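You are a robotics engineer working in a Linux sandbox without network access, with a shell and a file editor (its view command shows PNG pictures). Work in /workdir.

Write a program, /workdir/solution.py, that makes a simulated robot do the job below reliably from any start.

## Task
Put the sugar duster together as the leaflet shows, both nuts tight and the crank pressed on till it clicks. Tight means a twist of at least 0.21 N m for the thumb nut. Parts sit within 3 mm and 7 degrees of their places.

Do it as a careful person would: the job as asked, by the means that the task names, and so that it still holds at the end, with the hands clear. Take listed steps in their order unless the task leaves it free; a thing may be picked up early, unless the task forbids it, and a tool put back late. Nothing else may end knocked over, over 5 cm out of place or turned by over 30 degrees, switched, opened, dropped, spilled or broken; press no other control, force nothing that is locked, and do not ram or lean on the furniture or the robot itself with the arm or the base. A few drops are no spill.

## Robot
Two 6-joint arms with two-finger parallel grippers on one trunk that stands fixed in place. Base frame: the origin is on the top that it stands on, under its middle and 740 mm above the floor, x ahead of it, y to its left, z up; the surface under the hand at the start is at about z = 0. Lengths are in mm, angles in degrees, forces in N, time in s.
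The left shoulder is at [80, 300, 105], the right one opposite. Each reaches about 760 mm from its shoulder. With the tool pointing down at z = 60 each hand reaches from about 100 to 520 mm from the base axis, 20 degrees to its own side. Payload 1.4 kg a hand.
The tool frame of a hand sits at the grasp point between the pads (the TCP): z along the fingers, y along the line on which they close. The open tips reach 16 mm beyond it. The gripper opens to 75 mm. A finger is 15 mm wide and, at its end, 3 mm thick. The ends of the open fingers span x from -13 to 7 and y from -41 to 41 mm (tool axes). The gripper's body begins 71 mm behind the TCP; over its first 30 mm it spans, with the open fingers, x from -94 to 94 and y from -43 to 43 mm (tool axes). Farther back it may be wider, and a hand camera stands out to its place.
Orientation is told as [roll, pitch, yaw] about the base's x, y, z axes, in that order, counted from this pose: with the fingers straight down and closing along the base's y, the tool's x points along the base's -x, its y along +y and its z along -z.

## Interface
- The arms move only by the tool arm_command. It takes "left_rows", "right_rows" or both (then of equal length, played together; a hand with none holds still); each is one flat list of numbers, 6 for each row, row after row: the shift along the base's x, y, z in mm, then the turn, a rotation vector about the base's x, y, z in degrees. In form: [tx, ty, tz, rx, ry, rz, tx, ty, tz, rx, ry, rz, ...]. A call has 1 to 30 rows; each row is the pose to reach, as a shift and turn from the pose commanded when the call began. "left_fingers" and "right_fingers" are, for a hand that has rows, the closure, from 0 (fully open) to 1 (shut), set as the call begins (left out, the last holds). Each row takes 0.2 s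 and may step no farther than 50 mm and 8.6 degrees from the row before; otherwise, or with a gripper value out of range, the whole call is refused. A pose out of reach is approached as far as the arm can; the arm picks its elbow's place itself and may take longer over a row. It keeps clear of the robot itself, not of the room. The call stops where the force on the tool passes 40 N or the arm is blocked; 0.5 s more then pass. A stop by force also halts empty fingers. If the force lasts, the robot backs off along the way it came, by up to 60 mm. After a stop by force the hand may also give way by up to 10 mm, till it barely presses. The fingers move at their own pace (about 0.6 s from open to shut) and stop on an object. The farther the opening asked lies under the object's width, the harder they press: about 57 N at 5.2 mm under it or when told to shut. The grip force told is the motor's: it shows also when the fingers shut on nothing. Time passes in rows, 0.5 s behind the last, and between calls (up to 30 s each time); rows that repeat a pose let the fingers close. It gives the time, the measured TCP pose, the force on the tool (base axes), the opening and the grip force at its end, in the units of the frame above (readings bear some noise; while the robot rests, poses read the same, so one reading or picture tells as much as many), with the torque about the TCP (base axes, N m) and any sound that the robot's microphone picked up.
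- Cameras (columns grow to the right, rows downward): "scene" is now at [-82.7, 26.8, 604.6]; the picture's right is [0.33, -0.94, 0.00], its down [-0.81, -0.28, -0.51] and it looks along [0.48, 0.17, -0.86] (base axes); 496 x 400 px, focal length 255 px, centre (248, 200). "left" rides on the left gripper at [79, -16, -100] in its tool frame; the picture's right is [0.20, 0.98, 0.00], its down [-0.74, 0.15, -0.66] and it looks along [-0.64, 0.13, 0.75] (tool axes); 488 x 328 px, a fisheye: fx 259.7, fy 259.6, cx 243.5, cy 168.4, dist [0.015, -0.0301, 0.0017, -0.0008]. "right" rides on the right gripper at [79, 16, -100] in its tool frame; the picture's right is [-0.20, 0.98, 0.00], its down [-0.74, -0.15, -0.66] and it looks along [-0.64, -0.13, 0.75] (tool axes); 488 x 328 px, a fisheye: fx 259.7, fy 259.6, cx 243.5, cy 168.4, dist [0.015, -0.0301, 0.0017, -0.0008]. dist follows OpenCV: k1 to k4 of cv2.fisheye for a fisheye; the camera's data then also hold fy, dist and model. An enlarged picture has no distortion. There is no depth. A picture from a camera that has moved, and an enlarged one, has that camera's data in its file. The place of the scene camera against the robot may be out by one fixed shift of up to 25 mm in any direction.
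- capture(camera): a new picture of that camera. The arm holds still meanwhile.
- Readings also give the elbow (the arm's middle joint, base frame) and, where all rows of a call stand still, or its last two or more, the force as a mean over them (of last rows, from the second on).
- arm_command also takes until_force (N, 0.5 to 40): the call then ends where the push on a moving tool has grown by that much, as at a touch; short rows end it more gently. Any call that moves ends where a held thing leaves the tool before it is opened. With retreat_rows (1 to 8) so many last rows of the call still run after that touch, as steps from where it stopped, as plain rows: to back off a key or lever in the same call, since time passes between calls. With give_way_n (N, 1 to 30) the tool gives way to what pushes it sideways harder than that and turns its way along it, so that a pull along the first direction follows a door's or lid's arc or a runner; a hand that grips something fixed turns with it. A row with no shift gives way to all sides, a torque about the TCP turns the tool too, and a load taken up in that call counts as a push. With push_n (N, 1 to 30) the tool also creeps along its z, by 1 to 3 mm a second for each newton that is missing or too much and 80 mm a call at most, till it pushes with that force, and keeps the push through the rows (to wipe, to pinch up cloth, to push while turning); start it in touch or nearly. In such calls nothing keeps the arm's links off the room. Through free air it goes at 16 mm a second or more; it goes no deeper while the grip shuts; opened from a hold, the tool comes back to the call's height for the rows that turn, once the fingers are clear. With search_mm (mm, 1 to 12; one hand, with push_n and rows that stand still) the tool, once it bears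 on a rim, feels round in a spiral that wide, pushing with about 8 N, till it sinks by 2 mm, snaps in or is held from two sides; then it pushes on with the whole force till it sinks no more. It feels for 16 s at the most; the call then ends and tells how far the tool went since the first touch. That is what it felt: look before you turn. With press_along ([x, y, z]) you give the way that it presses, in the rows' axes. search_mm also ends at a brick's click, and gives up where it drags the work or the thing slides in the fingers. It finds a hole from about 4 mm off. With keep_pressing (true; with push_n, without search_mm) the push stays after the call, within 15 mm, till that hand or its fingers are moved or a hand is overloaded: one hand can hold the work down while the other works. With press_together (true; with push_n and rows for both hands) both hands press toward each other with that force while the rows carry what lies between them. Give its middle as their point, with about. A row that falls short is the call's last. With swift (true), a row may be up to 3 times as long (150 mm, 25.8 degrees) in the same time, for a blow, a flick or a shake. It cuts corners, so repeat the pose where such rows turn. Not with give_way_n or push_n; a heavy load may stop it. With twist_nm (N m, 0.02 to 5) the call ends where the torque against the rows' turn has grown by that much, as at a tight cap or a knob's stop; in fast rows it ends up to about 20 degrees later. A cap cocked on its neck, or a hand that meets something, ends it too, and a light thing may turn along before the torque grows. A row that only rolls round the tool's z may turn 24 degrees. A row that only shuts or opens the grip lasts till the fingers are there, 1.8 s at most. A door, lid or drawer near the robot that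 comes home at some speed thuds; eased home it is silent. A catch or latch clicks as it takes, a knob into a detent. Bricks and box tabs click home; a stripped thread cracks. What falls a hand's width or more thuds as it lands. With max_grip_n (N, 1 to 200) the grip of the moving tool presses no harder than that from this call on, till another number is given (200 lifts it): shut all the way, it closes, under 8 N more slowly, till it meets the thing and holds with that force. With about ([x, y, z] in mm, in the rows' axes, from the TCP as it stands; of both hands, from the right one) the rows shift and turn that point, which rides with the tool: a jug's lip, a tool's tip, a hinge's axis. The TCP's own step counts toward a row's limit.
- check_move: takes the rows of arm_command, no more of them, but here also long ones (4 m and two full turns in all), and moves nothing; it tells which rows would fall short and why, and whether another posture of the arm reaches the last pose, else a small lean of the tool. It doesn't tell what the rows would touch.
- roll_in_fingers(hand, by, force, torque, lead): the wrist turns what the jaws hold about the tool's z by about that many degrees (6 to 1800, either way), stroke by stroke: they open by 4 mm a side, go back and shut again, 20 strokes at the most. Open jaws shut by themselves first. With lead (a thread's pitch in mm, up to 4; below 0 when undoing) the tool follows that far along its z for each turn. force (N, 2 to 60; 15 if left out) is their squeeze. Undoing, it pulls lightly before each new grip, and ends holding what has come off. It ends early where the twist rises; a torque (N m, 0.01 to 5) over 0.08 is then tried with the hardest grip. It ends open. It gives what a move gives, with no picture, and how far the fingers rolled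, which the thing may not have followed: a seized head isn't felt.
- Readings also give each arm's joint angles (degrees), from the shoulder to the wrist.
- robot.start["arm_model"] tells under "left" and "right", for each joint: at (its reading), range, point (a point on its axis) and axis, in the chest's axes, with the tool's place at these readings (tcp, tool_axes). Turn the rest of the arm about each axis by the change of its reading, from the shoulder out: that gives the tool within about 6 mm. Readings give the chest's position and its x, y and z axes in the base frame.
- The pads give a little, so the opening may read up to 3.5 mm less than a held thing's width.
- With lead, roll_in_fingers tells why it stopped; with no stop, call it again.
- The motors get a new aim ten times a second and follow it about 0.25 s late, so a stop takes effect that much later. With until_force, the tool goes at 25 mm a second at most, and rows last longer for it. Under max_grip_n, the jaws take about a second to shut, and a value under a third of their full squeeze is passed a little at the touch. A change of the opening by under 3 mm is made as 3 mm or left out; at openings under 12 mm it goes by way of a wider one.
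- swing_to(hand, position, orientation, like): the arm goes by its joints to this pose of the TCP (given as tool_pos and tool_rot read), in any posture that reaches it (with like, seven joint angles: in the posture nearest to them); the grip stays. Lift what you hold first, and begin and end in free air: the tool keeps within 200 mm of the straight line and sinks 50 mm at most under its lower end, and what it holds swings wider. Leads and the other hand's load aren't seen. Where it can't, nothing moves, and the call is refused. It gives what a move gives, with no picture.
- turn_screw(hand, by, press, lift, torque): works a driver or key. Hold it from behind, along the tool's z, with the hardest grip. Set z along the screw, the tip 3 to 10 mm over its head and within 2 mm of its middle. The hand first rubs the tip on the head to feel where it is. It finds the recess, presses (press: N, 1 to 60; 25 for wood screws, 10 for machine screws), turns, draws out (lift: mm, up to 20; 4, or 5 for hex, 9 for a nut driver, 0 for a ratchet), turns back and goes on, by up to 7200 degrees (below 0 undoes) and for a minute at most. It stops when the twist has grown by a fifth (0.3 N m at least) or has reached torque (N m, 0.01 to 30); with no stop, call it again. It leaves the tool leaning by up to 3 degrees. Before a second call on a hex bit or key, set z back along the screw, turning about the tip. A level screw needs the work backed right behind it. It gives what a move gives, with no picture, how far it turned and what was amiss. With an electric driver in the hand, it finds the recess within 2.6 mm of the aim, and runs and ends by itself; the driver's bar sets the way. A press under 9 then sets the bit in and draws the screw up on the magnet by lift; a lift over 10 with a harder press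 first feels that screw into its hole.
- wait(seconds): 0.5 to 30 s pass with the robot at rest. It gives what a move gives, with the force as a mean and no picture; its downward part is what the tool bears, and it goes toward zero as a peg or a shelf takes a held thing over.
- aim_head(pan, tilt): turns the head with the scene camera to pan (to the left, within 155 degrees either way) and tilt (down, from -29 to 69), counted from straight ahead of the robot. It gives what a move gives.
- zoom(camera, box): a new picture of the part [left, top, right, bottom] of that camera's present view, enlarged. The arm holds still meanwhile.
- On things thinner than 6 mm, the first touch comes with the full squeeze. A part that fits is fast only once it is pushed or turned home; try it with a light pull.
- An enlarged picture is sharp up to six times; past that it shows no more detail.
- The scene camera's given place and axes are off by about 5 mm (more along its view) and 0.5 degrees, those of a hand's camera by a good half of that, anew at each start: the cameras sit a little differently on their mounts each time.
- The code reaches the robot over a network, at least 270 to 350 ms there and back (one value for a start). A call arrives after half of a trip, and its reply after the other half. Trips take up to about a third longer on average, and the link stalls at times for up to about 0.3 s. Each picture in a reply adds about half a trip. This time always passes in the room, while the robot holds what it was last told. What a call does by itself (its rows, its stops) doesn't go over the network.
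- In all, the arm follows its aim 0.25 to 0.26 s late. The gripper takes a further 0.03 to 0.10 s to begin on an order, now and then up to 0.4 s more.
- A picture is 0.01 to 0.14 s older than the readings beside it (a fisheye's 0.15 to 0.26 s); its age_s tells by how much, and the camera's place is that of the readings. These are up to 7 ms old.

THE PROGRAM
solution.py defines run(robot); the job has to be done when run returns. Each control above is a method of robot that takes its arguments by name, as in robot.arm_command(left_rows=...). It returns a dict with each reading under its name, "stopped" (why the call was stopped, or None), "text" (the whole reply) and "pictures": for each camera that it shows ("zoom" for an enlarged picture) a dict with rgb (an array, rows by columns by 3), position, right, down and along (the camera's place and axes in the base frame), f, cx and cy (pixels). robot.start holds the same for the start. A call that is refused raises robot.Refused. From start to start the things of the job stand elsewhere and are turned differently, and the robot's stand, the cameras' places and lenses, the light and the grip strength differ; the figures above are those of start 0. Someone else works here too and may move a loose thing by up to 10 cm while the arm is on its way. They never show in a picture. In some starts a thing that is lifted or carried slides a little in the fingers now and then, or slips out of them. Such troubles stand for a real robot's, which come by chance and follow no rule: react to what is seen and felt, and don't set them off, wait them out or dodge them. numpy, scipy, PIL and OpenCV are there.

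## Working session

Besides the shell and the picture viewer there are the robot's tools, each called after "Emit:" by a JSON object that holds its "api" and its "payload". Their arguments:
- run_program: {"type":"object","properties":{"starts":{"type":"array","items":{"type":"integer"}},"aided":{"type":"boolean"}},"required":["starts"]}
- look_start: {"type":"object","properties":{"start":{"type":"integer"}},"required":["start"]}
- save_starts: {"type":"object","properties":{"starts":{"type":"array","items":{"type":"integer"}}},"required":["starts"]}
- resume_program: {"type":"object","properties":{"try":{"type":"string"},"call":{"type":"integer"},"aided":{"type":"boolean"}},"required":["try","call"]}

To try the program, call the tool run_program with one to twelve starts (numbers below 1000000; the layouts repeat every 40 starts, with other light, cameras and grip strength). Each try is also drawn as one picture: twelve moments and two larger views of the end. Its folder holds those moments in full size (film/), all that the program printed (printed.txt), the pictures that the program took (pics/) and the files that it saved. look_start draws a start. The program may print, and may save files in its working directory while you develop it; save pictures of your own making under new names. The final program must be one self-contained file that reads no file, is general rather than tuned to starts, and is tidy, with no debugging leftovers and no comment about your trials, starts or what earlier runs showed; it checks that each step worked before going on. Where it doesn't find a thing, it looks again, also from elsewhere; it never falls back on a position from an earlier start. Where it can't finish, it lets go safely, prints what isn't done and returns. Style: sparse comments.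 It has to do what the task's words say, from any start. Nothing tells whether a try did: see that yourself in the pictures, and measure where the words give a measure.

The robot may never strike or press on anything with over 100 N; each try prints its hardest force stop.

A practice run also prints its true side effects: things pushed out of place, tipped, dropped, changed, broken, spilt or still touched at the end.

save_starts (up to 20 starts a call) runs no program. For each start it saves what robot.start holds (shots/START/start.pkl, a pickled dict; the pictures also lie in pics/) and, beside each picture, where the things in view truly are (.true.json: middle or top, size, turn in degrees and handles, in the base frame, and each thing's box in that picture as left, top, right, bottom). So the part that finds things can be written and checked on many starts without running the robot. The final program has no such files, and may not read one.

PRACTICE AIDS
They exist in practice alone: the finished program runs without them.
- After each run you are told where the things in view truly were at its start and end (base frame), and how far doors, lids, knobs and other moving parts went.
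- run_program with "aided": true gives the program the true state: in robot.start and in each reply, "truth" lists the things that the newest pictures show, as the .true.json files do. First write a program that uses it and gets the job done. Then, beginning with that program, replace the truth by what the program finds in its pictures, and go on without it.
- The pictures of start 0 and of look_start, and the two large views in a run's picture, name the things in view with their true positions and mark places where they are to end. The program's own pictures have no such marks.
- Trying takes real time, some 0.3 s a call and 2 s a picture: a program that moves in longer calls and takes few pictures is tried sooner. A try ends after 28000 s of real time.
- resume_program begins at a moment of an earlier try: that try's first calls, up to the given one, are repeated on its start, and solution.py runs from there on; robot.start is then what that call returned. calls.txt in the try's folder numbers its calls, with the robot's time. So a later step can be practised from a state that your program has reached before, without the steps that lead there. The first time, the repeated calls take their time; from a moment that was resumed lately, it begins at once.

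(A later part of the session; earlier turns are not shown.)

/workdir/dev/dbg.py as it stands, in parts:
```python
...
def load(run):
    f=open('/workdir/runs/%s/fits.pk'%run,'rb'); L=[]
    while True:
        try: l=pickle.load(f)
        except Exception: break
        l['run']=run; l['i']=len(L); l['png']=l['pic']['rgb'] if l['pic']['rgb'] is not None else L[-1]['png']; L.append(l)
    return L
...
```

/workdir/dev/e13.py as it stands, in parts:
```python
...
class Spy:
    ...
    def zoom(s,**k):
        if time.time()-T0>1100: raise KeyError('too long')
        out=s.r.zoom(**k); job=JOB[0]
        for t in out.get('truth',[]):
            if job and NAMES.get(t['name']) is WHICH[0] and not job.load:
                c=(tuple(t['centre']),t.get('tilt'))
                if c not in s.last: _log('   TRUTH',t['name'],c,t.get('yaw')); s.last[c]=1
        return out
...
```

Emit:
{"api": "run_program", "payload": {"starts": [82,108,142,40,45,47,48,49,52,55,58,59]}}

```text
start 82: the program ran to its end; ended at 1686 s after 757 calls; force stops 0; side effects: none; picture: runs/049_start82/film.png
truly, at the start (base frame, mm): duster base middle [321.0, 183.0, 22.0], turned -102.0 degrees; catch pan middle [276.0, 547.0, 16.0], turned 33.0 degrees; wire grid middle [448.0, 550.0, 17.0], turned -90.0 degrees; hopper bridge middle [488.0, -110.0, 17.0], turned -90.0 degrees; square column middle [495.0, 445.0, 66.0], turned -90.0 degrees; spout collar middle [258.0, -25.0, 19.0], turned -90.0 degrees; hopper tube middle [241.0, -156.0, 30.0], turned 93.0 degrees; sieve cup middle [161.0, -74.0, 28.0], turned 77.0 degrees; stirring paddle middle [419.0, -53.0, 49.0], turned 19.0 degrees; hopper lid middle [335.0, -110.0, 12.0], turned -90.0 degrees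; shaft bush middle [360.0, -181.0, 14.0], turned 28.0 degrees; thumb nut middle [327.0, 387.0, 11.0], turned -143.0 degrees; thumb nut middle [426.0, 409.0, 11.0], turned 29.0 degrees; crank handle middle [416.0, -184.0, 19.0], turned -54.0 degrees; hopper tray middle [370.0, -110.0, 7.0], turned -90.0 degrees; pan tray middle [370.0, 490.0, 12.0], turned -90.0 degrees
truly, at the end (base frame, mm): duster base middle [321.0, 183.0, 22.0], turned -102.0 degrees; catch pan middle [321.0, 183.0, 35.0], turned -39.0 degrees; wire grid middle [321.0, 183.0, 40.0], turned -147.0 degrees; hopper bridge middle [321.0, 183.0, 124.0], turned -101.0 degrees; square column middle [342.0, 279.0, 76.0], turned -104.0 degrees; square column middle [301.0, 87.0, 76.0], turned -103.0 degrees; spout collar middle [321.0, 184.0, 128.0], turned -56.0 degrees; hopper tube middle [321.0, 184.0, 158.0], turned 126.0 degrees; sieve cup middle [322.0, 183.0, 165.0], turned 127.0 degrees; stirring paddle middle [322.0, 182.0, 187.0], turned 19.0 degrees; hopper lid middle [322.0, 182.0, 195.0], turned -56.0 degrees; shaft bush middle [321.0, 182.0, 203.0], turned 62.0 degrees; thumb nut middle [301.0, 87.0, 136.0], turned 140.0 degrees; thumb nut middle [342.0, 279.0, 136.0], turned -7.0 degrees; crank handle middle [317.0, 160.0, 235.0], turned -101.0 degrees
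The sugar duster is put together.

start 108: the program ran to its end; ended at 1647 s after 736 calls; force stops 0; side effects: none; picture: runs/049_start108/film.png
truly, at the start (base frame, mm): duster base middle [334.0, 67.0, 22.0], turned -90.0 degrees; bearing ring middle [140.0, 280.0, 5.0], turned -86.0 degrees; catch pan middle [290.0, 461.0, 16.0], turned -61.0 degrees; wire grid middle [448.0, 450.0, 17.0], turned -90.0 degrees; hopper bridge middle [488.0, -210.0, 17.0], turned -90.0 degrees; square column middle [495.0, 345.0, 66.0], turned -90.0 degrees; square column middle [495.0, 290.0, 66.0], turned -90.0 degrees; spout collar middle [258.0, -125.0, 19.0], turned -90.0 degrees; hopper tube middle [104.0, -133.0, 26.0], turned -124.0 degrees; sieve cup middle [206.0, -377.0, 28.0], turned -161.0 degrees; stirring paddle middle [335.0, -125.0, 49.0], turned -90.0 degrees; hopper lid middle [351.0, -249.0, 12.0], turned 73.0 degrees; shaft bush middle [362.0, -322.0, 14.0], turned 100.0 degrees; thumb nut middle [325.0, 320.0, 11.0], turned -90.0 degrees; thumb nut middle [431.0, 337.0, 11.0], turned 145.0 degrees; crank handle middle [410.0, -209.0, 19.0], turned -90.0 degrees
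truly, at the end (base frame, mm): duster base middle [334.0, 67.0, 22.0], turned -90.0 degrees; catch pan middle [334.0, 67.0, 35.0], turned -137.0 degrees; wire grid middle [334.0, 67.0, 40.0], turned -151.0 degrees; hopper bridge middle [334.0, 67.0, 124.0], turned -90.0 degrees; square column middle [335.0, 165.0, 76.0], turned -92.0 degrees; square column middle [334.0, -31.0, 76.0], turned 178.0 degrees; spout collar middle [334.0, 67.0, 128.0], turned -77.0 degrees; hopper tube middle [334.0, 67.0, 158.0], turned -110.0 degrees; sieve cup middle [335.0, 67.0, 165.0], turned 6.0 degrees; stirring paddle middle [335.0, 67.0, 186.0], turned -90.0 degrees; hopper lid middle [335.0, 67.0, 195.0], turned 114.0 degrees; shaft bush middle [335.0, 67.0, 203.0], turned -139.0 degrees; thumb nut middle [334.0, -31.0, 136.0], turned -143.0 degrees; thumb nut middle [335.0, 165.0, 136.0], turned 107.0 degrees; crank handle middle [335.0, 46.0, 235.0], turned -90.0 degrees
The sugar duster is put together.

start 142: the program ran to its end; ended at 2347 s after 1032 calls; force stops 0; side effects: none; picture: runs/049_start142/film.png
truly, at the start (base frame, mm): duster base middle [333.0, 196.0, 22.0], turned -93.0 degrees; bearing ring middle [297.0, 441.0, 9.0], turned 1.0 degrees; catch pan middle [292.0, 550.0, 16.0], turned -90.0 degrees; wire grid middle [448.0, 550.0, 17.0], turned -90.0 degrees; hopper bridge middle [488.0, -110.0, 17.0], turned -90.0 degrees; square column middle [495.0, 445.0, 66.0], turned -90.0 degrees; square column middle [495.0, 390.0, 66.0], turned -90.0 degrees; spout collar middle [141.0, -193.0, 15.0], turned 89.0 degrees; hopper tube middle [301.0, -116.0, 30.0], turned 3.0 degrees; sieve cup middle [144.0, -39.0, 28.0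], turned 19.0 degrees; stirring paddle middle [291.0, -1.0, 49.0], turned 0.0 degrees; hopper lid middle [397.0, -143.0, 12.0], turned -170.0 degrees; shaft bush middle [345.0, -271.0, 11.0], turned 0.0 degrees; thumb nut middle [328.0, 382.0, 11.0], turned -150.0 degrees; thumb nut middle [383.0, 433.0, 11.0], turned -6.0 degrees; crank handle middle [414.0, -37.0, 19.0], turned 96.0 degrees
truly, at the end (base frame, mm): duster base middle [333.0, 196.0, 22.0], turned -93.0 degrees; bearing ring middle [333.0, 196.0, 19.0], turned -64.0 degrees; catch pan middle [333.0, 196.0, 35.0], turned -155.0 degrees; wire grid middle [333.0, 196.0, 40.0], turned -139.0 degrees; hopper bridge middle [334.0, 195.0, 124.0], turned -93.0 degrees; square column middle [339.0, 294.0, 76.0], turned -95.0 degrees; square column middle [327.0, 98.0, 76.0], turned -95.0 degrees; spout collar middle [333.0, 195.0, 128.0], turned -155.0 degrees; hopper tube middle [333.0, 195.0, 158.0], turned 46.0 degrees; sieve cup middle [333.0, 195.0, 165.0], turned 74.0 degrees; stirring paddle middle [334.0, 196.0, 186.0], turned 26.0 degrees; hopper lid middle [334.0, 196.0, 195.0], turned -145.0 degrees; shaft bush middle [334.0, 196.0, 203.0], turned -143.0 degrees; thumb nut middle [328.0, 98.0, 136.0], turned -172.0 degrees; thumb nut middle [339.0, 294.0, 136.0], turned -48.0 degrees; crank handle middle [335.0, 217.0, 235.0], turned 86.0 degrees
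Trying again, as the bridge does not go in.
Trying again, as the thumb nut is not where it was seen.
The sugar duster is put together.

start 40: the program ran to its end; ended at 1763 s after 767 calls; force stops 0; side effects: none; picture: runs/049_start40/film.png
truly, at the start (base frame, mm): duster base middle [325.0, 182.0, 22.0], turned -82.0 degrees; catch pan middle [281.0, 547.0, 16.0], turned -149.0 degrees; wire grid middle [448.0, 550.0, 17.0], turned -90.0 degrees; hopper bridge middle [488.0, -110.0, 17.0], turned -90.0 degrees; square column middle [495.0, 445.0, 66.0], turned -90.0 degrees; spout collar middle [293.0, -40.0, 19.0], turned -40.0 degrees; hopper tube middle [85.0, -72.0, 26.0], turned -3.0 degrees; sieve cup middle [269.0, -206.0, 32.0], turned 77.0 degrees; stirring paddle middle [370.0, -36.0, 49.0], turned 116.0 degrees; hopper lid middle [346.0, -198.0, 12.0], turned -6.0 degrees; shaft bush middle [421.0, -219.0, 14.0], turned 152.0 degrees; thumb nut middle [339.0, 362.0, 11.0], turned -135.0 degrees; thumb nut middle [396.0, 409.0, 11.0], turned 28.0 degrees; crank handle middle [410.0, -109.0, 19.0], turned -90.0 degrees; hopper tray middle [370.0, -110.0, 7.0], turned -90.0 degrees; pan tray middle [370.0, 490.0, 12.0], turned -90.0 degrees
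truly, at the end (base frame, mm): duster base middle [325.0, 182.0, 22.0], turned -82.0 degrees; catch pan middle [325.0, 181.0, 35.0], turned 145.0 degrees; wire grid middle [326.0, 181.0, 40.0], turned -140.0 degrees; hopper bridge middle [325.0, 182.0, 124.0], turned -81.0 degrees; square column middle [311.0, 279.0, 76.0], turned -83.0 degrees; square column middle [339.0, 85.0, 76.0], turned -83.0 degrees; spout collar middle [324.0, 183.0, 128.0], turned 0.0 degrees; hopper tube middle [324.0, 183.0, 158.0], turned 112.0 degrees; sieve cup middle [325.0, 183.0, 165.0], turned 117.0 degrees; stirring paddle middle [325.0, 183.0, 186.0], turned 99.0 degrees; hopper lid middle [325.0, 183.0, 195.0], turned 34.0 degrees; shaft bush middle [325.0, 183.0, 203.0], turned -166.0 degrees; thumb nut middle [339.0, 85.0, 136.0], turned -121.0 degrees; thumb nut middle [311.0, 279.0, 136.0], turned -2.0 degrees; crank handle middle [328.0, 162.0, 235.0], turned -83.0 degrees
Trying again, as the left arm stopped: stopped in row 15 (left hand): the held thing left the tool; the commanded pose is now the measured one.
Trying again, as the left arm stopped: stopped in row 8 (left hand): the held thing left the tool; the commanded pose is now the measured one.
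The sugar duster is put together.

start 45: the program ran to its end; ended at 1716 s after 766 calls; force stops 0; side effects: none; picture: runs/049_start45/film.png
truly, at the start (base frame, mm): duster base middle [374.0, -134.0, 22.0], turned -51.0 degrees; bearing ring middle [94.0, -71.0, 5.0], turned -149.0 degrees; catch pan middle [100.0, 100.0, 16.0], turned -45.0 degrees; wire grid middle [211.0, 211.0, 17.0], turned -45.0 degrees; hopper bridge middle [706.0, -228.0, 17.0], turned -45.0 degrees; square column middle [318.0, 170.0, 66.0], turned -45.0 degrees; square column middle [357.0, 131.0, 66.0], turned -45.0 degrees; hopper tube middle [642.0, -518.0, 26.0], turned 122.0 degrees; sieve cup middle [437.0, -438.0, 28.0], turned 134.0 degrees; stirring paddle middle [695.0, -366.0, 49.0], turned -53.0 degrees; hopper lid middle [598.0, -336.0, 12.0], turned -45.0 degrees; shaft bush middle [505.0, -279.0, 14.0], turned 136.0 degrees; thumb nut middle [216.0, 32.0, 11.0], turned -45.0 degrees; thumb nut middle [252.0, 60.0, 11.0], turned 91.0 degrees; crank handle middle [545.0, -257.0, 19.0], turned 127.0 degrees; napkin middle [553.0, 94.0, 21.0], its own corners [[658.0, 141.0, 1.0], [551.0, 179.0, 1.0], [520.0, 170.0, 1.0], [519.0, -53.0, 1.0]], 25% lying open
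truly, at the end (base frame, mm): duster base middle [374.0, -134.0, 22.0], turned -51.0 degrees; catch pan middle [375.0, -134.0, 35.0], turned -36.0 degrees; wire grid middle [375.0, -135.0, 40.0], turned -96.0 degrees; hopper bridge middle [375.0, -134.0, 124.0], turned -50.0 degrees; square column middle [313.0, -58.0, 76.0], turned -53.0 degrees; square column middle [436.0, -210.0, 76.0], turned -52.0 degrees; spout collar middle [374.0, -135.0, 128.0], turned 177.0 degrees; hopper tube middle [374.0, -135.0, 158.0], turned 161.0 degrees; sieve cup middle [373.0, -135.0, 165.0], turned 173.0 degrees; stirring paddle middle [373.0, -134.0, 186.0], turned -50.0 degrees; hopper lid middle [373.0, -134.0, 195.0], turned -23.0 degrees; shaft bush middle [373.0, -134.0, 203.0], turned 151.0 degrees; thumb nut middle [313.0, -58.0, 136.0], turned -60.0 degrees; thumb nut middle [436.0, -210.0, 136.0], turned 34.0 degrees; crank handle middle [360.0, -118.0, 235.0], turned 129.0 degrees; counter stand leaflet middle [536.0, 126.0, 1013.0], turned -45.0 degrees
The sugar duster is put together.

start 47: the program ran to its end; ended at 1573 s after 749 calls; force stops 0; side effects: none; picture: runs/049_start47/film.png
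truly, at the start (base frame, mm): duster base middle [390.0, 173.0, 22.0], turned 178.0 degrees; bearing ring middle [300.0, 391.0, 9.0], turned 132.0 degrees; catch pan middle [283.0, 529.0, 16.0], turned -86.0 degrees; wire grid middle [439.0, 539.0, 17.0], turned -86.0 degrees; hopper bridge middle [488.0, -110.0, 17.0], turned -90.0 degrees; square column middle [492.0, 437.0, 66.0], turned -86.0 degrees; square column middle [495.0, 382.0, 66.0], turned -86.0 degrees; spout collar middle [236.0, -52.0, 19.0], turned -3.0 degrees; hopper tube middle [114.0, -92.0, 26.0], turned 178.0 degrees; sieve cup middle [132.0, -176.0, 28.0], turned -23.0 degrees; stirring paddle middle [335.0, -25.0, 49.0], turned -90.0 degrees; hopper lid middle [335.0, -110.0, 12.0], turned -90.0 degrees; shaft bush middle [295.0, 14.0, 14.0], turned -83.0 degrees; thumb nut middle [361.0, 353.0, 11.0], turned -63.0 degrees; thumb nut middle [402.0, 441.0, 11.0], turned -70.0 degrees; crank handle middle [395.0, -108.0, 19.0], turned 72.0 degrees
truly, at the end (base frame, mm): duster base middle [350.0, 174.0, 22.0], turned 179.0 degrees; bearing ring middle [350.0, 174.0, 19.0], turned 86.0 degrees; catch pan middle [350.0, 174.0, 35.0], turned -162.0 degrees; wire grid middle [350.0, 174.0, 40.0], turned -147.0 degrees; hopper bridge middle [351.0, 174.0, 124.0], turned -1.0 degrees; square column middle [252.0, 176.0, 76.0], turned -93.0 degrees; square column middle [448.0, 172.0, 76.0], turned -93.0 degrees; spout collar middle [350.0, 174.0, 128.0], turned 26.0 degrees; hopper tube middle [350.0, 174.0, 158.0], turned -108.0 degrees; sieve cup middle [349.0, 173.0, 165.0], turned 78.0 degrees; stirring paddle middle [350.0, 173.0, 186.0], turned -60.0 degrees; hopper lid middle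 [349.0, 173.0, 195.0], turned -62.0 degrees; shaft bush middle [350.0, 173.0, 203.0], turned -26.0 degrees; thumb nut middle [448.0, 172.0, 136.0], turned -176.0 degrees; thumb nut middle [252.0, 176.0, 136.0], turned -122.0 degrees; crank handle middle [329.0, 173.0, 235.0], turned 180.0 degrees
The sugar duster is put together.

start 48: the program ran to its end; ended at 1754 s after 763 calls; force stops 0; side effects: none; picture: runs/049_start48/film.png
truly, at the start (base frame, mm): duster base middle [344.0, 93.0, 22.0], turned -92.0 degrees; catch pan middle [292.0, 450.0, 16.0], turned -90.0 degrees; wire grid middle [448.0, 450.0, 17.0], turned -90.0 degrees; hopper bridge middle [488.0, -210.0, 17.0], turned -90.0 degrees; square column middle [495.0, 345.0, 66.0], turned -90.0 degrees; square column middle [495.0, 290.0, 66.0], turned -90.0 degrees; spout collar middle [124.0, -141.0, 15.0], turned 42.0 degrees; hopper tube middle [258.0, -210.0, 30.0], turned -90.0 degrees; sieve cup middle [258.0, -295.0, 32.0], turned -90.0 degrees; stirring paddle middle [235.0, -110.0, 49.0], turned -45.0 degrees; hopper lid middle [335.0, -210.0, 12.0], turned -90.0 degrees; shaft bush middle [390.0, -246.0, 14.0], turned 0.0 degrees; thumb nut middle [330.0, 286.0, 11.0], turned 127.0 degrees; thumb nut middle [338.0, 343.0, 11.0], turned 9.0 degrees; crank handle middle [300.0, -110.0, 19.0], turned 104.0 degrees; hopper tray middle [370.0, -210.0, 7.0], turned -90.0 degrees
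truly, at the end (base frame, mm): duster base middle [344.0, 93.0, 22.0], turned -92.0 degrees; catch pan middle [344.0, 93.0, 35.0], turned -151.0 degrees; wire grid middle [344.0, 93.0, 40.0], turned -139.0 degrees; hopper bridge middle [343.0, 93.0, 124.0], turned -92.0 degrees; square column middle [348.0, 191.0, 76.0], turned -94.0 degrees; square column middle [340.0, -5.0, 76.0], turned 176.0 degrees; spout collar middle [343.0, 92.0, 128.0], turned 116.0 degrees; hopper tube middle [343.0, 93.0, 158.0], turned -47.0 degrees; sieve cup middle [344.0, 92.0, 165.0], turned -47.0 degrees; stirring paddle middle [343.0, 93.0, 186.0], turned -33.0 degrees; hopper lid middle [344.0, 93.0, 195.0], turned -61.0 degrees; shaft bush middle [344.0, 93.0, 203.0], turned 30.0 degrees; thumb nut middle [340.0, -5.0, 136.0], turned 16.0 degrees; thumb nut middle [348.0, 191.0, 136.0], turned -46.0 degrees; crank handle middle [344.0, 114.0, 235.0], turned 88.0 degrees
Trying again, as the wire grid is not where it was seen.
The sugar duster is put together.

start 49: the program ran to its end; ended at 1716 s after 778 calls; force stops 0; side effects: none; picture: runs/049_start49/film.png
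truly, at the start (base frame, mm): duster base middle [369.0, 190.0, 22.0], turned 21.0 degrees; bearing ring middle [220.0, 393.0, 9.0], turned -26.0 degrees; catch pan middle [293.0, 553.0, 16.0], turned -94.0 degrees; wire grid middle [449.0, 543.0, 17.0], turned -94.0 degrees; hopper bridge middle [488.0, -110.0, 17.0], turned -90.0 degrees; square column middle [489.0, 435.0, 66.0], turned -94.0 degrees; square column middle [485.0, 380.0, 66.0], turned -94.0 degrees; spout collar middle [258.0, -25.0, 19.0], turned -90.0 degrees; hopper tube middle [145.0, -195.0, 26.0], turned -159.0 degrees; sieve cup middle [132.0, -37.0, 28.0], turned 31.0 degrees; stirring paddle middle [334.0, -44.0, 49.0], turned -115.0 degrees; hopper lid middle [335.0, -110.0, 12.0], turned -90.0 degrees; shaft bush middle [417.0, -189.0, 14.0], turned 114.0 degrees; thumb nut middle [359.0, 419.0, 11.0], turned 95.0 degrees; thumb nut middle [420.0, 420.0, 11.0], turned -115.0 degrees; crank handle middle [409.0, -85.0, 19.0], turned -133.0 degrees
truly, at the end (base frame, mm): duster base middle [369.0, 190.0, 22.0], turned 21.0 degrees; bearing ring middle [369.0, 190.0, 19.0], turned -51.0 degrees; catch pan middle [369.0, 190.0, 35.0], turned -163.0 degrees; wire grid middle [369.0, 189.0, 40.0], turned -148.0 degrees; hopper bridge middle [369.0, 190.0, 124.0], turned 21.0 degrees; square column middle [278.0, 154.0, 76.0], turned -158.0 degrees; spout collar middle [369.0, 190.0, 128.0], turned -54.0 degrees; hopper tube middle [369.0, 191.0, 158.0], turned -48.0 degrees; sieve cup middle [369.0, 191.0, 165.0], turned 79.0 degrees; stirring paddle middle [368.0, 192.0, 186.0], turned -99.0 degrees; hopper lid middle [368.0, 191.0, 195.0], turned -57.0 degrees; shaft bush middle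 [368.0, 191.0, 203.0], turned 149.0 degrees; thumb nut middle [278.0, 154.0, 136.0], turned 32.0 degrees; thumb nut middle [461.0, 226.0, 136.0], turned -147.0 degrees; crank handle middle [348.0, 184.0, 235.0], turned -159.0 degrees
The sugar duster is put together.

start 52: the program ran to its end; ended at 1817 s after 817 calls; force stops 0; side effects: none; picture: runs/049_start52/film.png
truly, at the start (base frame, mm): duster base middle [395.0, -209.0, 22.0], turned 156.0 degrees; bearing ring middle [263.0, 39.0, 9.0], turned -16.0 degrees; catch pan middle [267.0, 173.0, 16.0], turned 156.0 degrees; wire grid middle [423.0, 155.0, 17.0], turned -91.0 degrees; hopper bridge middle [488.0, -510.0, 17.0], turned -90.0 degrees; square column middle [468.0, 49.0, 66.0], turned -91.0 degrees; square column middle [467.0, -6.0, 66.0], turned -91.0 degrees; spout collar middle [150.0, -429.0, 15.0], turned 152.0 degrees; hopper tube middle [76.0, -552.0, 26.0], turned -20.0 degrees; sieve cup middle [257.0, -547.0, 32.0], turned 4.0 degrees; stirring paddle middle [367.0, -398.0, 49.0], turned 73.0 degrees; hopper lid middle [335.0, -510.0, 12.0], turned -90.0 degrees; shaft bush middle [430.0, -614.0, 14.0], turned -82.0 degrees; thumb nut middle [349.0, -15.0, 11.0], turned -57.0 degrees; thumb nut middle [344.0, 53.0, 11.0], turned 99.0 degrees; crank handle middle [410.0, -509.0, 19.0], turned -90.0 degrees
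truly, at the end (base frame, mm): duster base middle [319.0, -187.0, 22.0], turned 157.0 degrees; catch pan middle [319.0, -187.0, 35.0], turned 119.0 degrees; wire grid middle [319.0, -186.0, 40.0], turned -113.0 degrees; hopper bridge middle [320.0, -188.0, 124.0], turned -23.0 degrees; square column middle [229.0, -148.0, 76.0], turned -115.0 degrees; square column middle [409.0, -226.0, 76.0], turned -115.0 degrees; spout collar middle [319.0, -188.0, 128.0], turned 174.0 degrees; hopper tube middle [318.0, -188.0, 158.0], turned 94.0 degrees; sieve cup middle [318.0, -187.0, 165.0], turned 72.0 degrees; stirring paddle middle [318.0, -187.0, 186.0], turned 96.0 degrees; hopper lid middle [318.0, -187.0, 195.0], turned -38.0 degrees; shaft bush middle [317.0, -188.0, 203.0], turned -12.0 degrees; thumb nut middle [229.0, -148.0, 136.0], turned 84.0 degrees; crank handle middle [337.0, -196.0, 235.0], turned -23.0 degrees
Trying again, as there is no clear way for the arm.
The sugar duster is put together.

start 55: the program ran to its end; ended at 2065 s after 941 calls; force stops 0; side effects: none; picture: runs/049_start55/film.png
truly, at the start (base frame, mm): duster base middle [346.0, -217.0, 22.0], turned 176.0 degrees; bearing ring middle [127.0, -2.0, 5.0], turned -29.0 degrees; catch pan middle [242.0, 100.0, 16.0], turned -90.0 degrees; wire grid middle [398.0, 100.0, 17.0], turned -90.0 degrees; hopper bridge middle [438.0, -560.0, 17.0], turned -90.0 degrees; square column middle [445.0, -5.0, 66.0], turned -90.0 degrees; square column middle [445.0, -60.0, 66.0], turned -90.0 degrees; spout collar middle [215.0, -515.0, 19.0], turned 71.0 degrees; hopper tube middle [43.0, -673.0, 26.0], turned 134.0 degrees; sieve cup middle [47.0,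 -520.0, 28.0], turned -148.0 degrees; stirring paddle middle [363.0, -492.0, 49.0], turned 92.0 degrees; hopper lid middle [282.0, -638.0, 12.0], turned 145.0 degrees; thumb nut middle [281.0, -11.0, 11.0], turned -139.0 degrees; thumb nut middle [295.0, -63.0, 11.0], turned -43.0 degrees; crank handle middle [360.0, -559.0, 19.0], turned -90.0 degrees; napkin middle [558.0, -226.0, 22.0], its own corners [[665.0, -265.0, 1.0], [616.0, -163.0, 1.0], [592.0, -149.0, 2.0], [431.0, -315.0, 1.0]], 26% lying open
truly, at the end (base frame, mm): duster base middle [305.0, -214.0, 22.0], turned 176.0 degrees; catch pan middle [305.0, -214.0, 35.0], turned -138.0 degrees; wire grid middle [305.0, -214.0, 40.0], turned -86.0 degrees; hopper bridge middle [305.0, -214.0, 124.0], turned -3.0 degrees; square column middle [402.0, -221.0, 76.0], turned -95.0 degrees; square column middle [207.0, -207.0, 76.0], turned 174.0 degrees; spout collar middle [306.0, -214.0, 128.0], turned 143.0 degrees; hopper tube middle [305.0, -214.0, 158.0], turned -132.0 degrees; sieve cup middle [305.0, -213.0, 165.0], turned -3.0 degrees; stirring paddle middle [305.0, -212.0, 186.0], turned 116.0 degrees; hopper lid middle [305.0, -213.0, 195.0], turned -142.0 degrees; shaft bush middle [305.0, -213.0, 203.0], turned 14.0 degrees; thumb nut middle [207.0, -207.0, 136.0], turned -167.0 degrees; thumb nut middle [402.0, -221.0, 136.0], turned -85.0 degrees; crank handle middle [326.0, -214.0, 235.0], turned -4.0 degrees
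Trying again, as the right arm stopped: stopped in row 7 (right hand): the held thing left the tool; the commanded pose is now the measured one.
Trying again, as the arm cannot line the column up.
Trying again, as the column is not where it was seen.
Trying again, as the right arm stopped: stopped in row 8 (right hand): the held thing left the tool; the commanded pose is now the measured one.
The sugar duster is put together.

start 58: the program ran to its end; ended at 1815 s after 800 calls; force stops 0; side effects: none; picture: runs/049_start58/film.png
truly, at the start (base frame, mm): duster base middle [373.0, 187.0, 22.0], turned -148.0 degrees; bearing ring middle [123.0, 414.0, 5.0], turned -168.0 degrees; catch pan middle [292.0, 550.0, 16.0], turned -90.0 degrees; wire grid middle [448.0, 550.0, 17.0], turned -90.0 degrees; hopper bridge middle [488.0, -110.0, 17.0], turned -90.0 degrees; square column middle [495.0, 445.0, 66.0], turned -90.0 degrees; square column middle [495.0, 390.0, 66.0], turned -90.0 degrees; spout collar middle [258.0, -25.0, 19.0], turned -90.0 degrees; hopper tube middle [258.0, -110.0, 30.0], turned -90.0 degrees; sieve cup middle [127.0, -98.0, 28.0], turned 174.0 degrees; stirring paddle middle [400.0, -39.0, 49.0], turned -77.0 degrees; hopper lid middle [335.0, -110.0, 12.0], turned -90.0 degrees; shaft bush middle [324.0, -230.0, 14.0], turned 179.0 degrees; thumb nut middle [342.0, 400.0, 11.0], turned -169.0 degrees; thumb nut middle [343.0, 449.0, 11.0], turned -89.0 degrees; crank handle middle [323.0, -20.0, 19.0], turned -66.0 degrees
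truly, at the end (base frame, mm): duster base middle [373.0, 187.0, 22.0], turned -148.0 degrees; bearing ring middle [373.0, 187.0, 19.0], turned 74.0 degrees; catch pan middle [373.0, 187.0, 35.0], turned -148.0 degrees; wire grid middle [373.0, 188.0, 40.0], turned -133.0 degrees; hopper bridge middle [373.0, 187.0, 124.0], turned 32.0 degrees; square column middle [456.0, 239.0, 76.0], turned -59.0 degrees; square column middle [290.0, 135.0, 76.0], turned -150.0 degrees; spout collar middle [373.0, 188.0, 128.0], turned -42.0 degrees; hopper tube middle [372.0, 188.0, 158.0], turned -43.0 degrees; sieve cup middle [373.0, 189.0, 165.0], turned -122.0 degrees; stirring paddle middle [372.0, 188.0, 186.0], turned -87.0 degrees; hopper lid middle [373.0, 188.0, 195.0], turned -43.0 degrees; shaft bush middle [373.0, 188.0, 203.0], turned -103.0 degrees; thumb nut middle [290.0, 135.0, 136.0], turned 67.0 degrees; crank handle middle [390.0, 199.0, 235.0], turned 32.0 degrees
Trying again, as the right arm stopped: stopped in row 6 (right hand): the held thing left the tool; the commanded pose is now the measured one.
Trying again, as the bush was not caught.
The sugar duster is put together.

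start 59: the program ran to its end; ended at 1726 s after 794 calls; force stops 0; side effects: none; picture: runs/049_start59/film.png
truly, at the start (base frame, mm): duster base middle [349.0, 85.0, 22.0], turned -86.0 degrees; catch pan middle [299.0, 442.0, 16.0], turned -88.0 degrees; wire grid middle [455.0, 447.0, 17.0], turned -88.0 degrees; hopper bridge middle [488.0, -210.0, 17.0], turned -90.0 degrees; square column middle [505.0, 343.0, 66.0], turned -88.0 degrees; square column middle [507.0, 288.0, 66.0], turned -88.0 degrees; spout collar middle [258.0, -125.0, 19.0], turned -90.0 degrees; hopper tube middle [138.0, -184.0, 26.0], turned 153.0 degrees; sieve cup middle [242.0, -211.0, 32.0], turned -14.0 degrees; stirring paddle middle [335.0, -125.0, 49.0], turned -90.0 degrees; hopper lid middle [316.0, -226.0, 12.0], turned 84.0 degrees; shaft bush middle [406.0, -258.0, 14.0], turned 76.0 degrees; thumb nut middle [460.0, 332.0, 11.0], turned -16.0 degrees; thumb nut middle [389.0, 315.0, 11.0], turned 56.0 degrees; crank handle middle [397.0, -169.0, 19.0], turned -66.0 degrees; pan tray middle [379.0, 384.0, 12.0], turned -88.0 degrees
truly, at the end (base frame, mm): duster base middle [349.0, 85.0, 22.0], turned -86.0 degrees; catch pan middle [349.0, 85.0, 35.0], turned -157.0 degrees; wire grid middle [349.0, 85.0, 40.0], turned -146.0 degrees; hopper bridge middle [349.0, 84.0, 124.0], turned -86.0 degrees; square column middle [342.0, 183.0, 76.0], turned -88.0 degrees; square column middle [356.0, -12.0, 76.0], turned -177.0 degrees; spout collar middle [349.0, 85.0, 128.0], turned -66.0 degrees; hopper tube middle [349.0, 86.0, 158.0], turned -96.0 degrees; sieve cup middle [349.0, 86.0, 165.0], turned 23.0 degrees; stirring paddle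 middle [350.0, 86.0, 186.0], turned -83.0 degrees; hopper lid middle [349.0, 86.0, 195.0], turned 103.0 degrees; shaft bush middle [350.0, 85.0, 203.0], turned 113.0 degrees; thumb nut middle [342.0, 183.0, 136.0], turned -46.0 degrees; thumb nut middle [356.0, -12.0, 136.0], turned 10.0 degrees; crank handle middle [352.0, 65.0, 235.0], turned -83.0 degrees
The sugar duster is put together.
```

View /workdir/runs/049_start52/film.png

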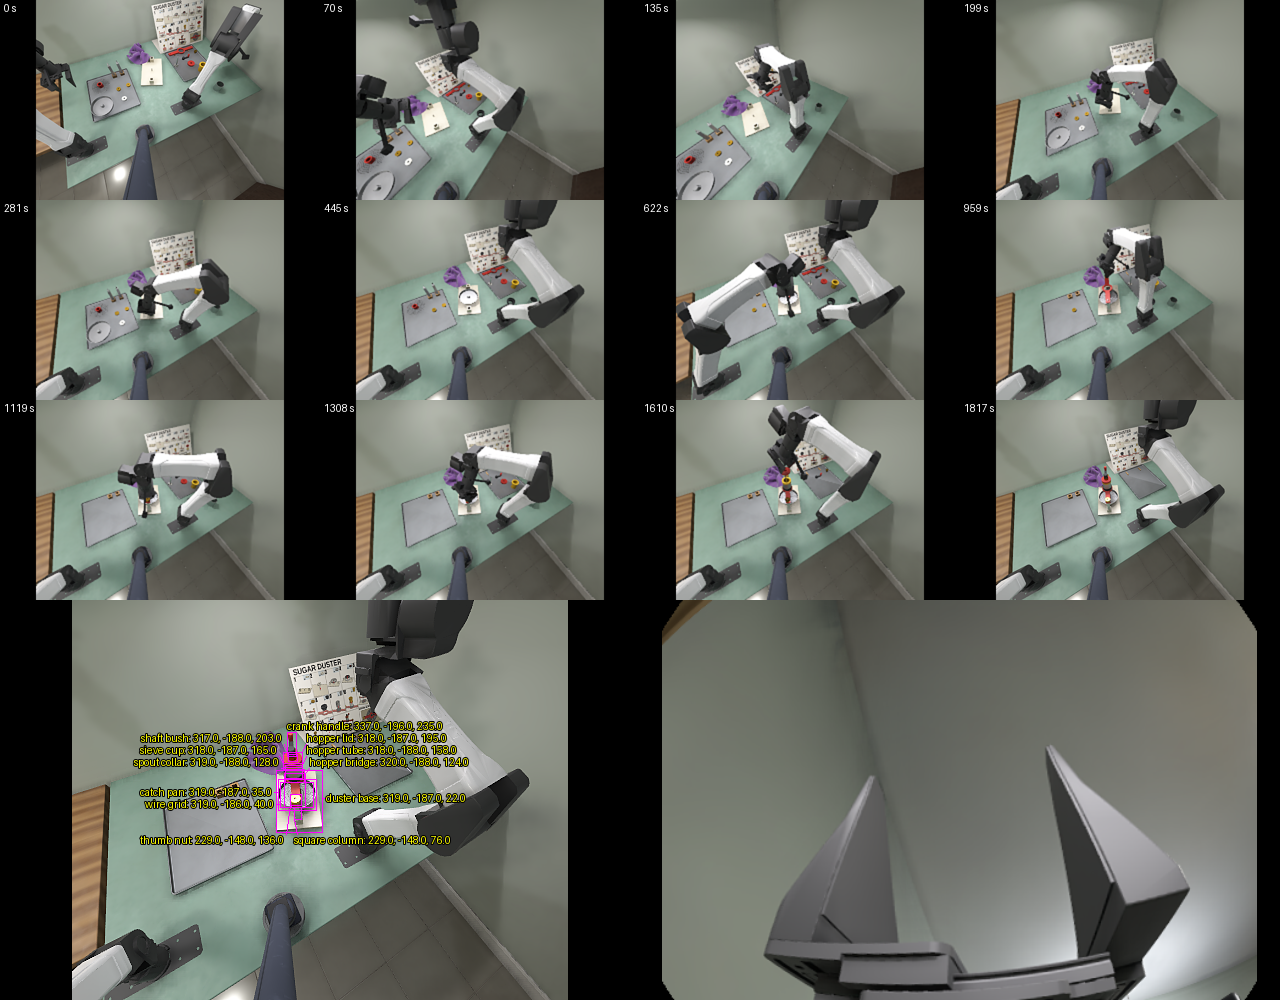

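```bash
cd /workdir; ls runs/049_start52 runs/049_start52/film; head -c 9000 runs/049_start52/calls.txt | cut -c1-150 | sed -n 40,130p
```

```text
runs/049_start52:
calls.txt
film
film.png
pics
printed.txt
solution.py

runs/049_start52/film:
00_0s.png
01_70s.png
02_135s.png
03_199s.png
04_281s.png
05_445s.png
06_622s.png
07_959s.png
08_1119s.png
09_1308s.png
10_1610s.png
11_1817s.png
40 135.1 s arm_command
41 135.4 s zoom
42 141.8 s arm_command
43 142.1 s zoom
44 147.1 s arm_command
45 147.5 s zoom
46 154.6 s arm_command
47 154.9 s zoom
48 159.4 s arm_command
49 159.8 s zoom
50 167.2 s arm_command
51 169.7 s arm_command
52 170.1 s zoom
53 173.9 s arm_command
54 174.3 s zoom
55 178.7 s arm_command
56 179.0 s zoom
57 187.2 s arm_command
58 189.0 s arm_command
59 190.6 s aim_head
60 190.9 s zoom
61 199.1 s arm_command
62 200.6 s arm_command
63 201.0 s zoom
64 203.8 s arm_command
65 205.2 s arm_command
66 206.8 s arm_command
67 208.2 s arm_command
68 209.6 s arm_command
69 211.1 s arm_command
70 212.6 s arm_command
71 214.0 s arm_command
72 215.4 s arm_command
73 216.9 s arm_command
74 218.3 s arm_command
75 219.7 s arm_command
76 221.2 s arm_command
77 222.6 s arm_command
78 224.0 s arm_command
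79 225.5 s arm_command
80 227.1 s arm_command
81 228.6 s arm_command
82 231.4 s arm_command
83 231.8 s zoom
84 238.9 s arm_command
85 240.4 s arm_command
86 241.7 s aim_head
87 242.0 s zoom
88 250.4 s arm_command
89 252.4 s arm_command
90 252.7 s zoom
91 255.8 s arm_command
92 257.2 s arm_command
93 258.7 s arm_command
94 260.2 s arm_command
95 261.7 s arm_command
96 263.2 s arm_command
97 264.7 s arm_command
98 266.1 s arm_command
99 267.6 s arm_command
100 269.0 s arm_command
101 270.5 s arm_command
102 271.9 s arm_command
103 273.5 s arm_command
104 275.0 s arm_command
105 276.5 s arm_command
106 277.9 s arm_command
107 279.4 s arm_command
108 280.9 s arm_command
109 282.3 s arm_command
110 285.0 s arm_command
111 285.3 s zoom
112 290.6 s arm_command
113 291.0 s zoom
114 294.2 s arm_command
115 294.5 s zoom
116 296.3 s arm_command
117 297.7 s arm_command
118 299.3 s arm_command
119 300.8 s arm_command
120 302.3 s arm_command
121 304.8 s arm_command
122 305.1 s zoom
123 308.8 s arm_command
124 309.1 s zoom
125 309.7 s zoom
126 311.5 s arm_command
127 311.9 s zoom
128 313.6 s arm_command
129 315.1 s arm_command
130 316.8 s arm_command
```

```bash
cd /workdir; for s in 49 52 58; do ls runs/049_start$s/pics | tail -12 | tr '\n' ' '; echo; done; cmp solution.py runs/049_start52/solution.py && echo same; python3 - <<'E'
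import glob,re
from PIL import Image
import numpy as np
rows=[]
for s in (49,52,58):
    fs=sorted(glob.glob(f'/workdir/runs/049_start{s}/pics/*.png'),key=lambda f:int(re.findall(r'(\d+)_',f.split('/')[-1])[0]))
    pick=[f for f in fs[-6:]][::3]+[fs[-1]]
    rows.append(np.hstack([np.array(Image.open(f).convert('RGB').resize((480,400))) for f in pick]))
Image.fromarray(np.vstack(rows)).save('/workdir/m1.png')
E
```

```text
827_zoom.json 827_zoom.png 828_zoom.json 828_zoom.png 829_zoom.json 829_zoom.png 833_zoom.json 833_zoom.png 834_zoom.json 834_zoom.png 835_zoom.json 835_zoom.png 
866_zoom.json 866_zoom.png 867_zoom.json 867_zoom.png 868_zoom.json 868_zoom.png 873_zoom.json 873_zoom.png 874_zoom.json 874_zoom.png 875_zoom.json 875_zoom.png 
851_zoom.json 851_zoom.png 852_zoom.json 852_zoom.png 853_zoom.json 853_zoom.png 857_zoom.json 857_zoom.png 858_zoom.json 858_zoom.png 859_zoom.json 859_zoom.png 
same
```

View /workdir/m1.png

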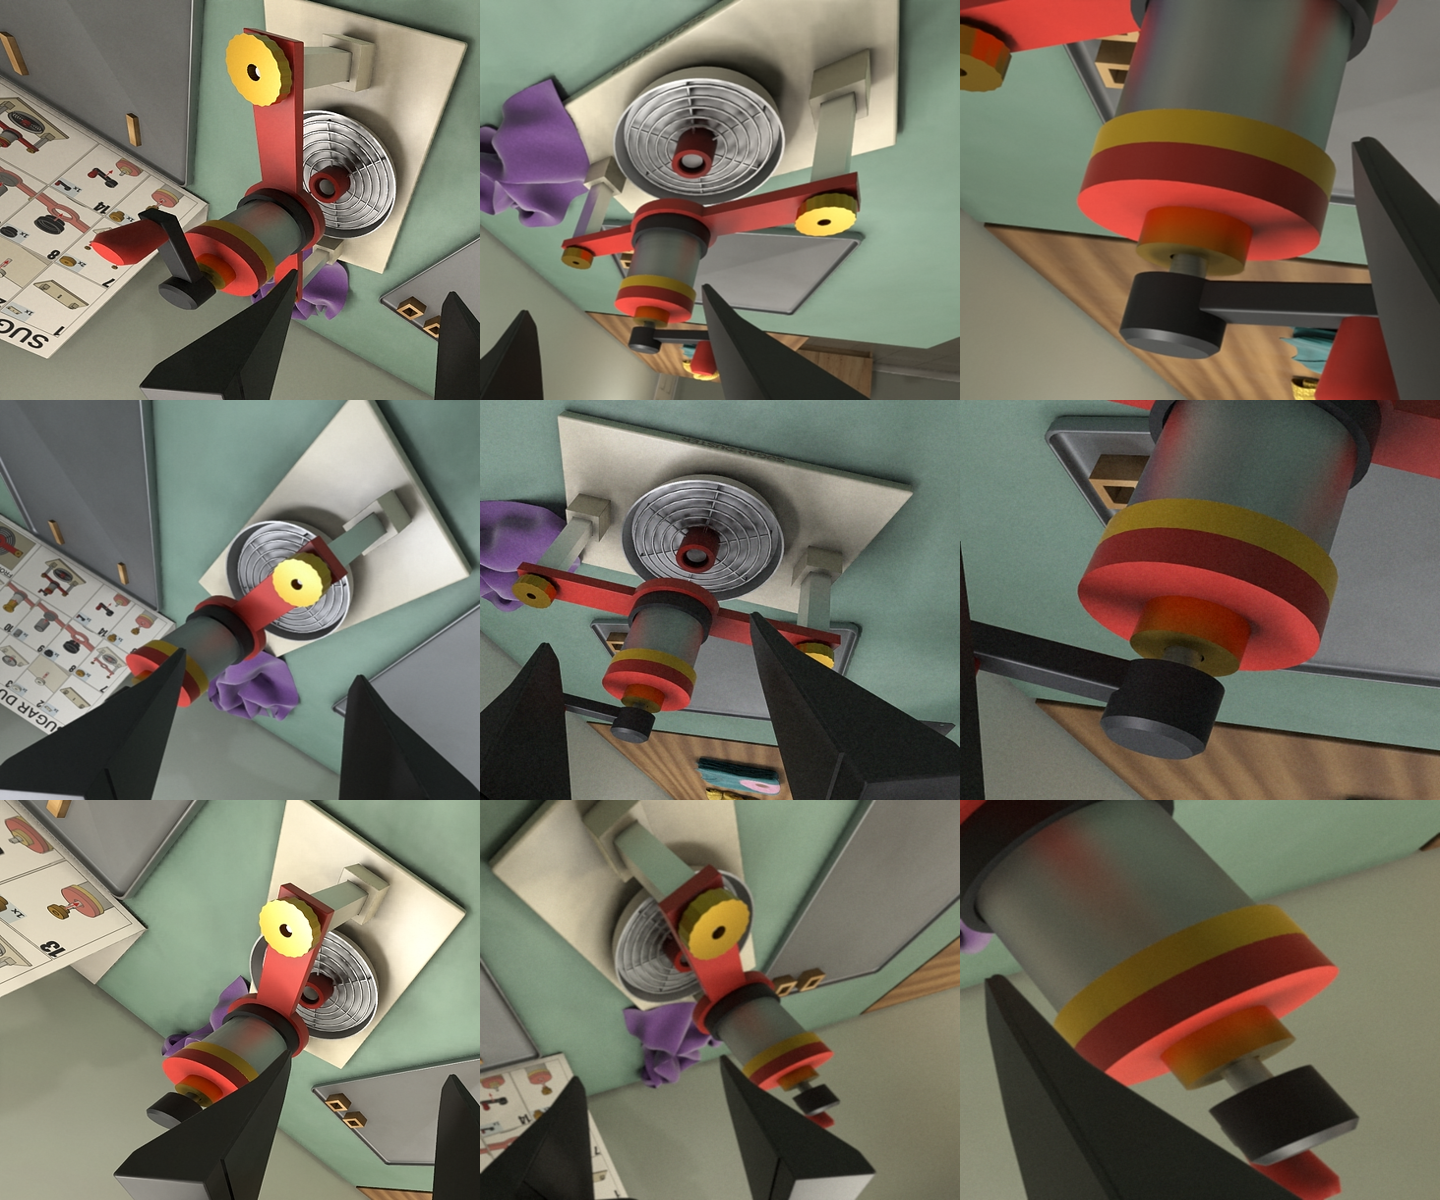

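```bash
cd /workdir; python3 - <<'E'
import glob,re,json
from PIL import Image, ImageDraw
import numpy as np
fs=sorted(glob.glob('/workdir/runs/049_start58/pics/*zoom.png'),key=lambda f:int(re.findall(r'(\d+)_',f.split('/')[-1])[0]))
wide=[f for f in fs if int(f.split('/')[-1].split('_')[0])>540 and json.load(open(f.replace('.png','.json')))['f']<520]
print(len(fs),len(wide))
pick=[wide[i] for i in np.linspace(0,len(wide)-1,12).astype(int)]
ims=[]
for f in pick:
    im=Image.open(f).convert('RGB').resize((360,300)); ImageDraw.Draw(im).text((4,4),f.split('/')[-1],fill=(255,255,0)); ims.append(np.array(im))
Image.fromarray(np.vstack([np.hstack(ims[i:i+4]) for i in range(0,12,4)])).save('/workdir/m2.png')
E
cat runs/049_start58/printed.txt; grep -n "#" solution.py | grep -v "# ------" | cut -c1-170
```

```text
189 33
Trying again, as the right arm stopped: stopped in row 6 (right hand): the held thing left the tool; the commanded pose is now the measured one.
Trying again, as the bush was not caught.
The sugar duster is put together.
301:    firm: float = 0.  # the share that lies on strong edges
414:    flats: bool = False  # the jaws set it square
415:    squash: float = 0  # the share of its width that it gives in the grip
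416:    swivel: float = 0  # how far it may have turned unseen
578:STIFFNESS = np.radians([80, 80, 80, 10, 10, 10])  # N m per degree
579:# A joint trails its aim by a lag, give or take its friction: in degrees, and in degrees per N m of its load.
583:SCATTER = np.array([.06, .1, .12, .1, .07, .07])  # of the place where a joint stops
584:PLAY = np.array([.21, .08, 0, 0, .12, .07])  # of the gears
585:BENDING = np.array([0, .035, .1, .26, 1.4, 0])  # degrees per N m between motor and link
586:# Unknown at the start: the joints' zeros, the place of the arm's root and that of its camera.
1003:         (-12, -35), (-40, 0), (-40, -20)]  # of shoulder and elbow
1004:MARGIN = 7  # to where the robot holds a hand back from its own body
1431:STEEP_TILTS = (-38, 52, -45, 56, -50, 60, -56)  # for tall parts far away, and to stand up one that lies
1447:    tool: np.ndarray  # in the frame of the part
1465:    T: np.ndarray  # in the frame of the tool
1497:        self.trying, self.failed = None, []  # tool poses of grips
1749:SHAKES = ((1.2, 1.4), (1.8, 2), (2.8, 2.6))  # force and size
1751:FIRST_TURN, CATCH = 60, 6  # a nut is started with this turn, this high over its seat
1752:TIGHT, WRIST_FRICTION = .33, .09  # N m
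1753:WARY = 6  # small steps without resistance before a nut is run on freely
```

View /workdir/m2.png

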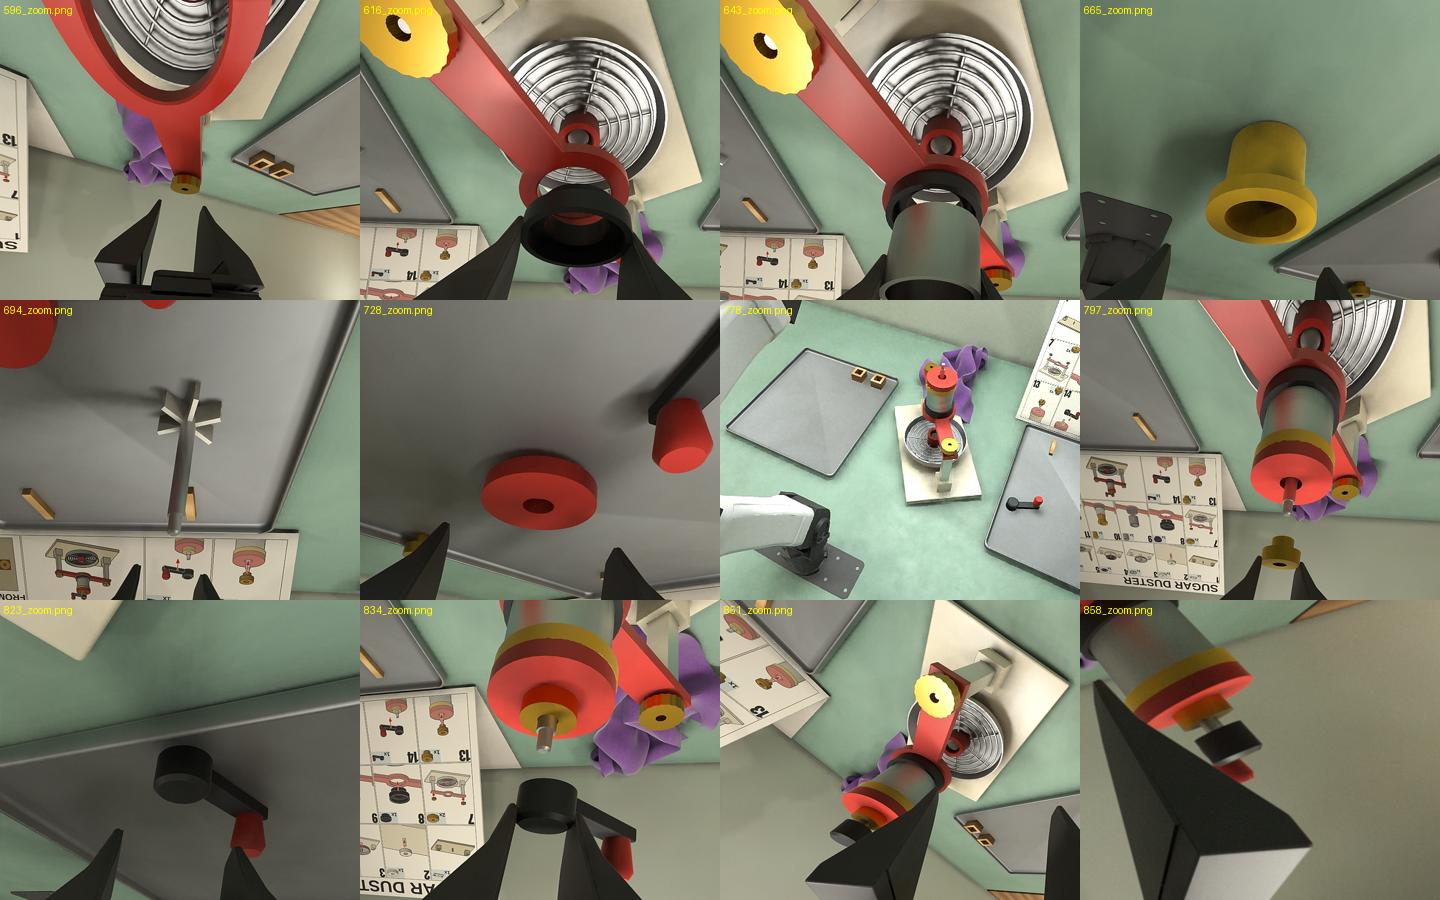

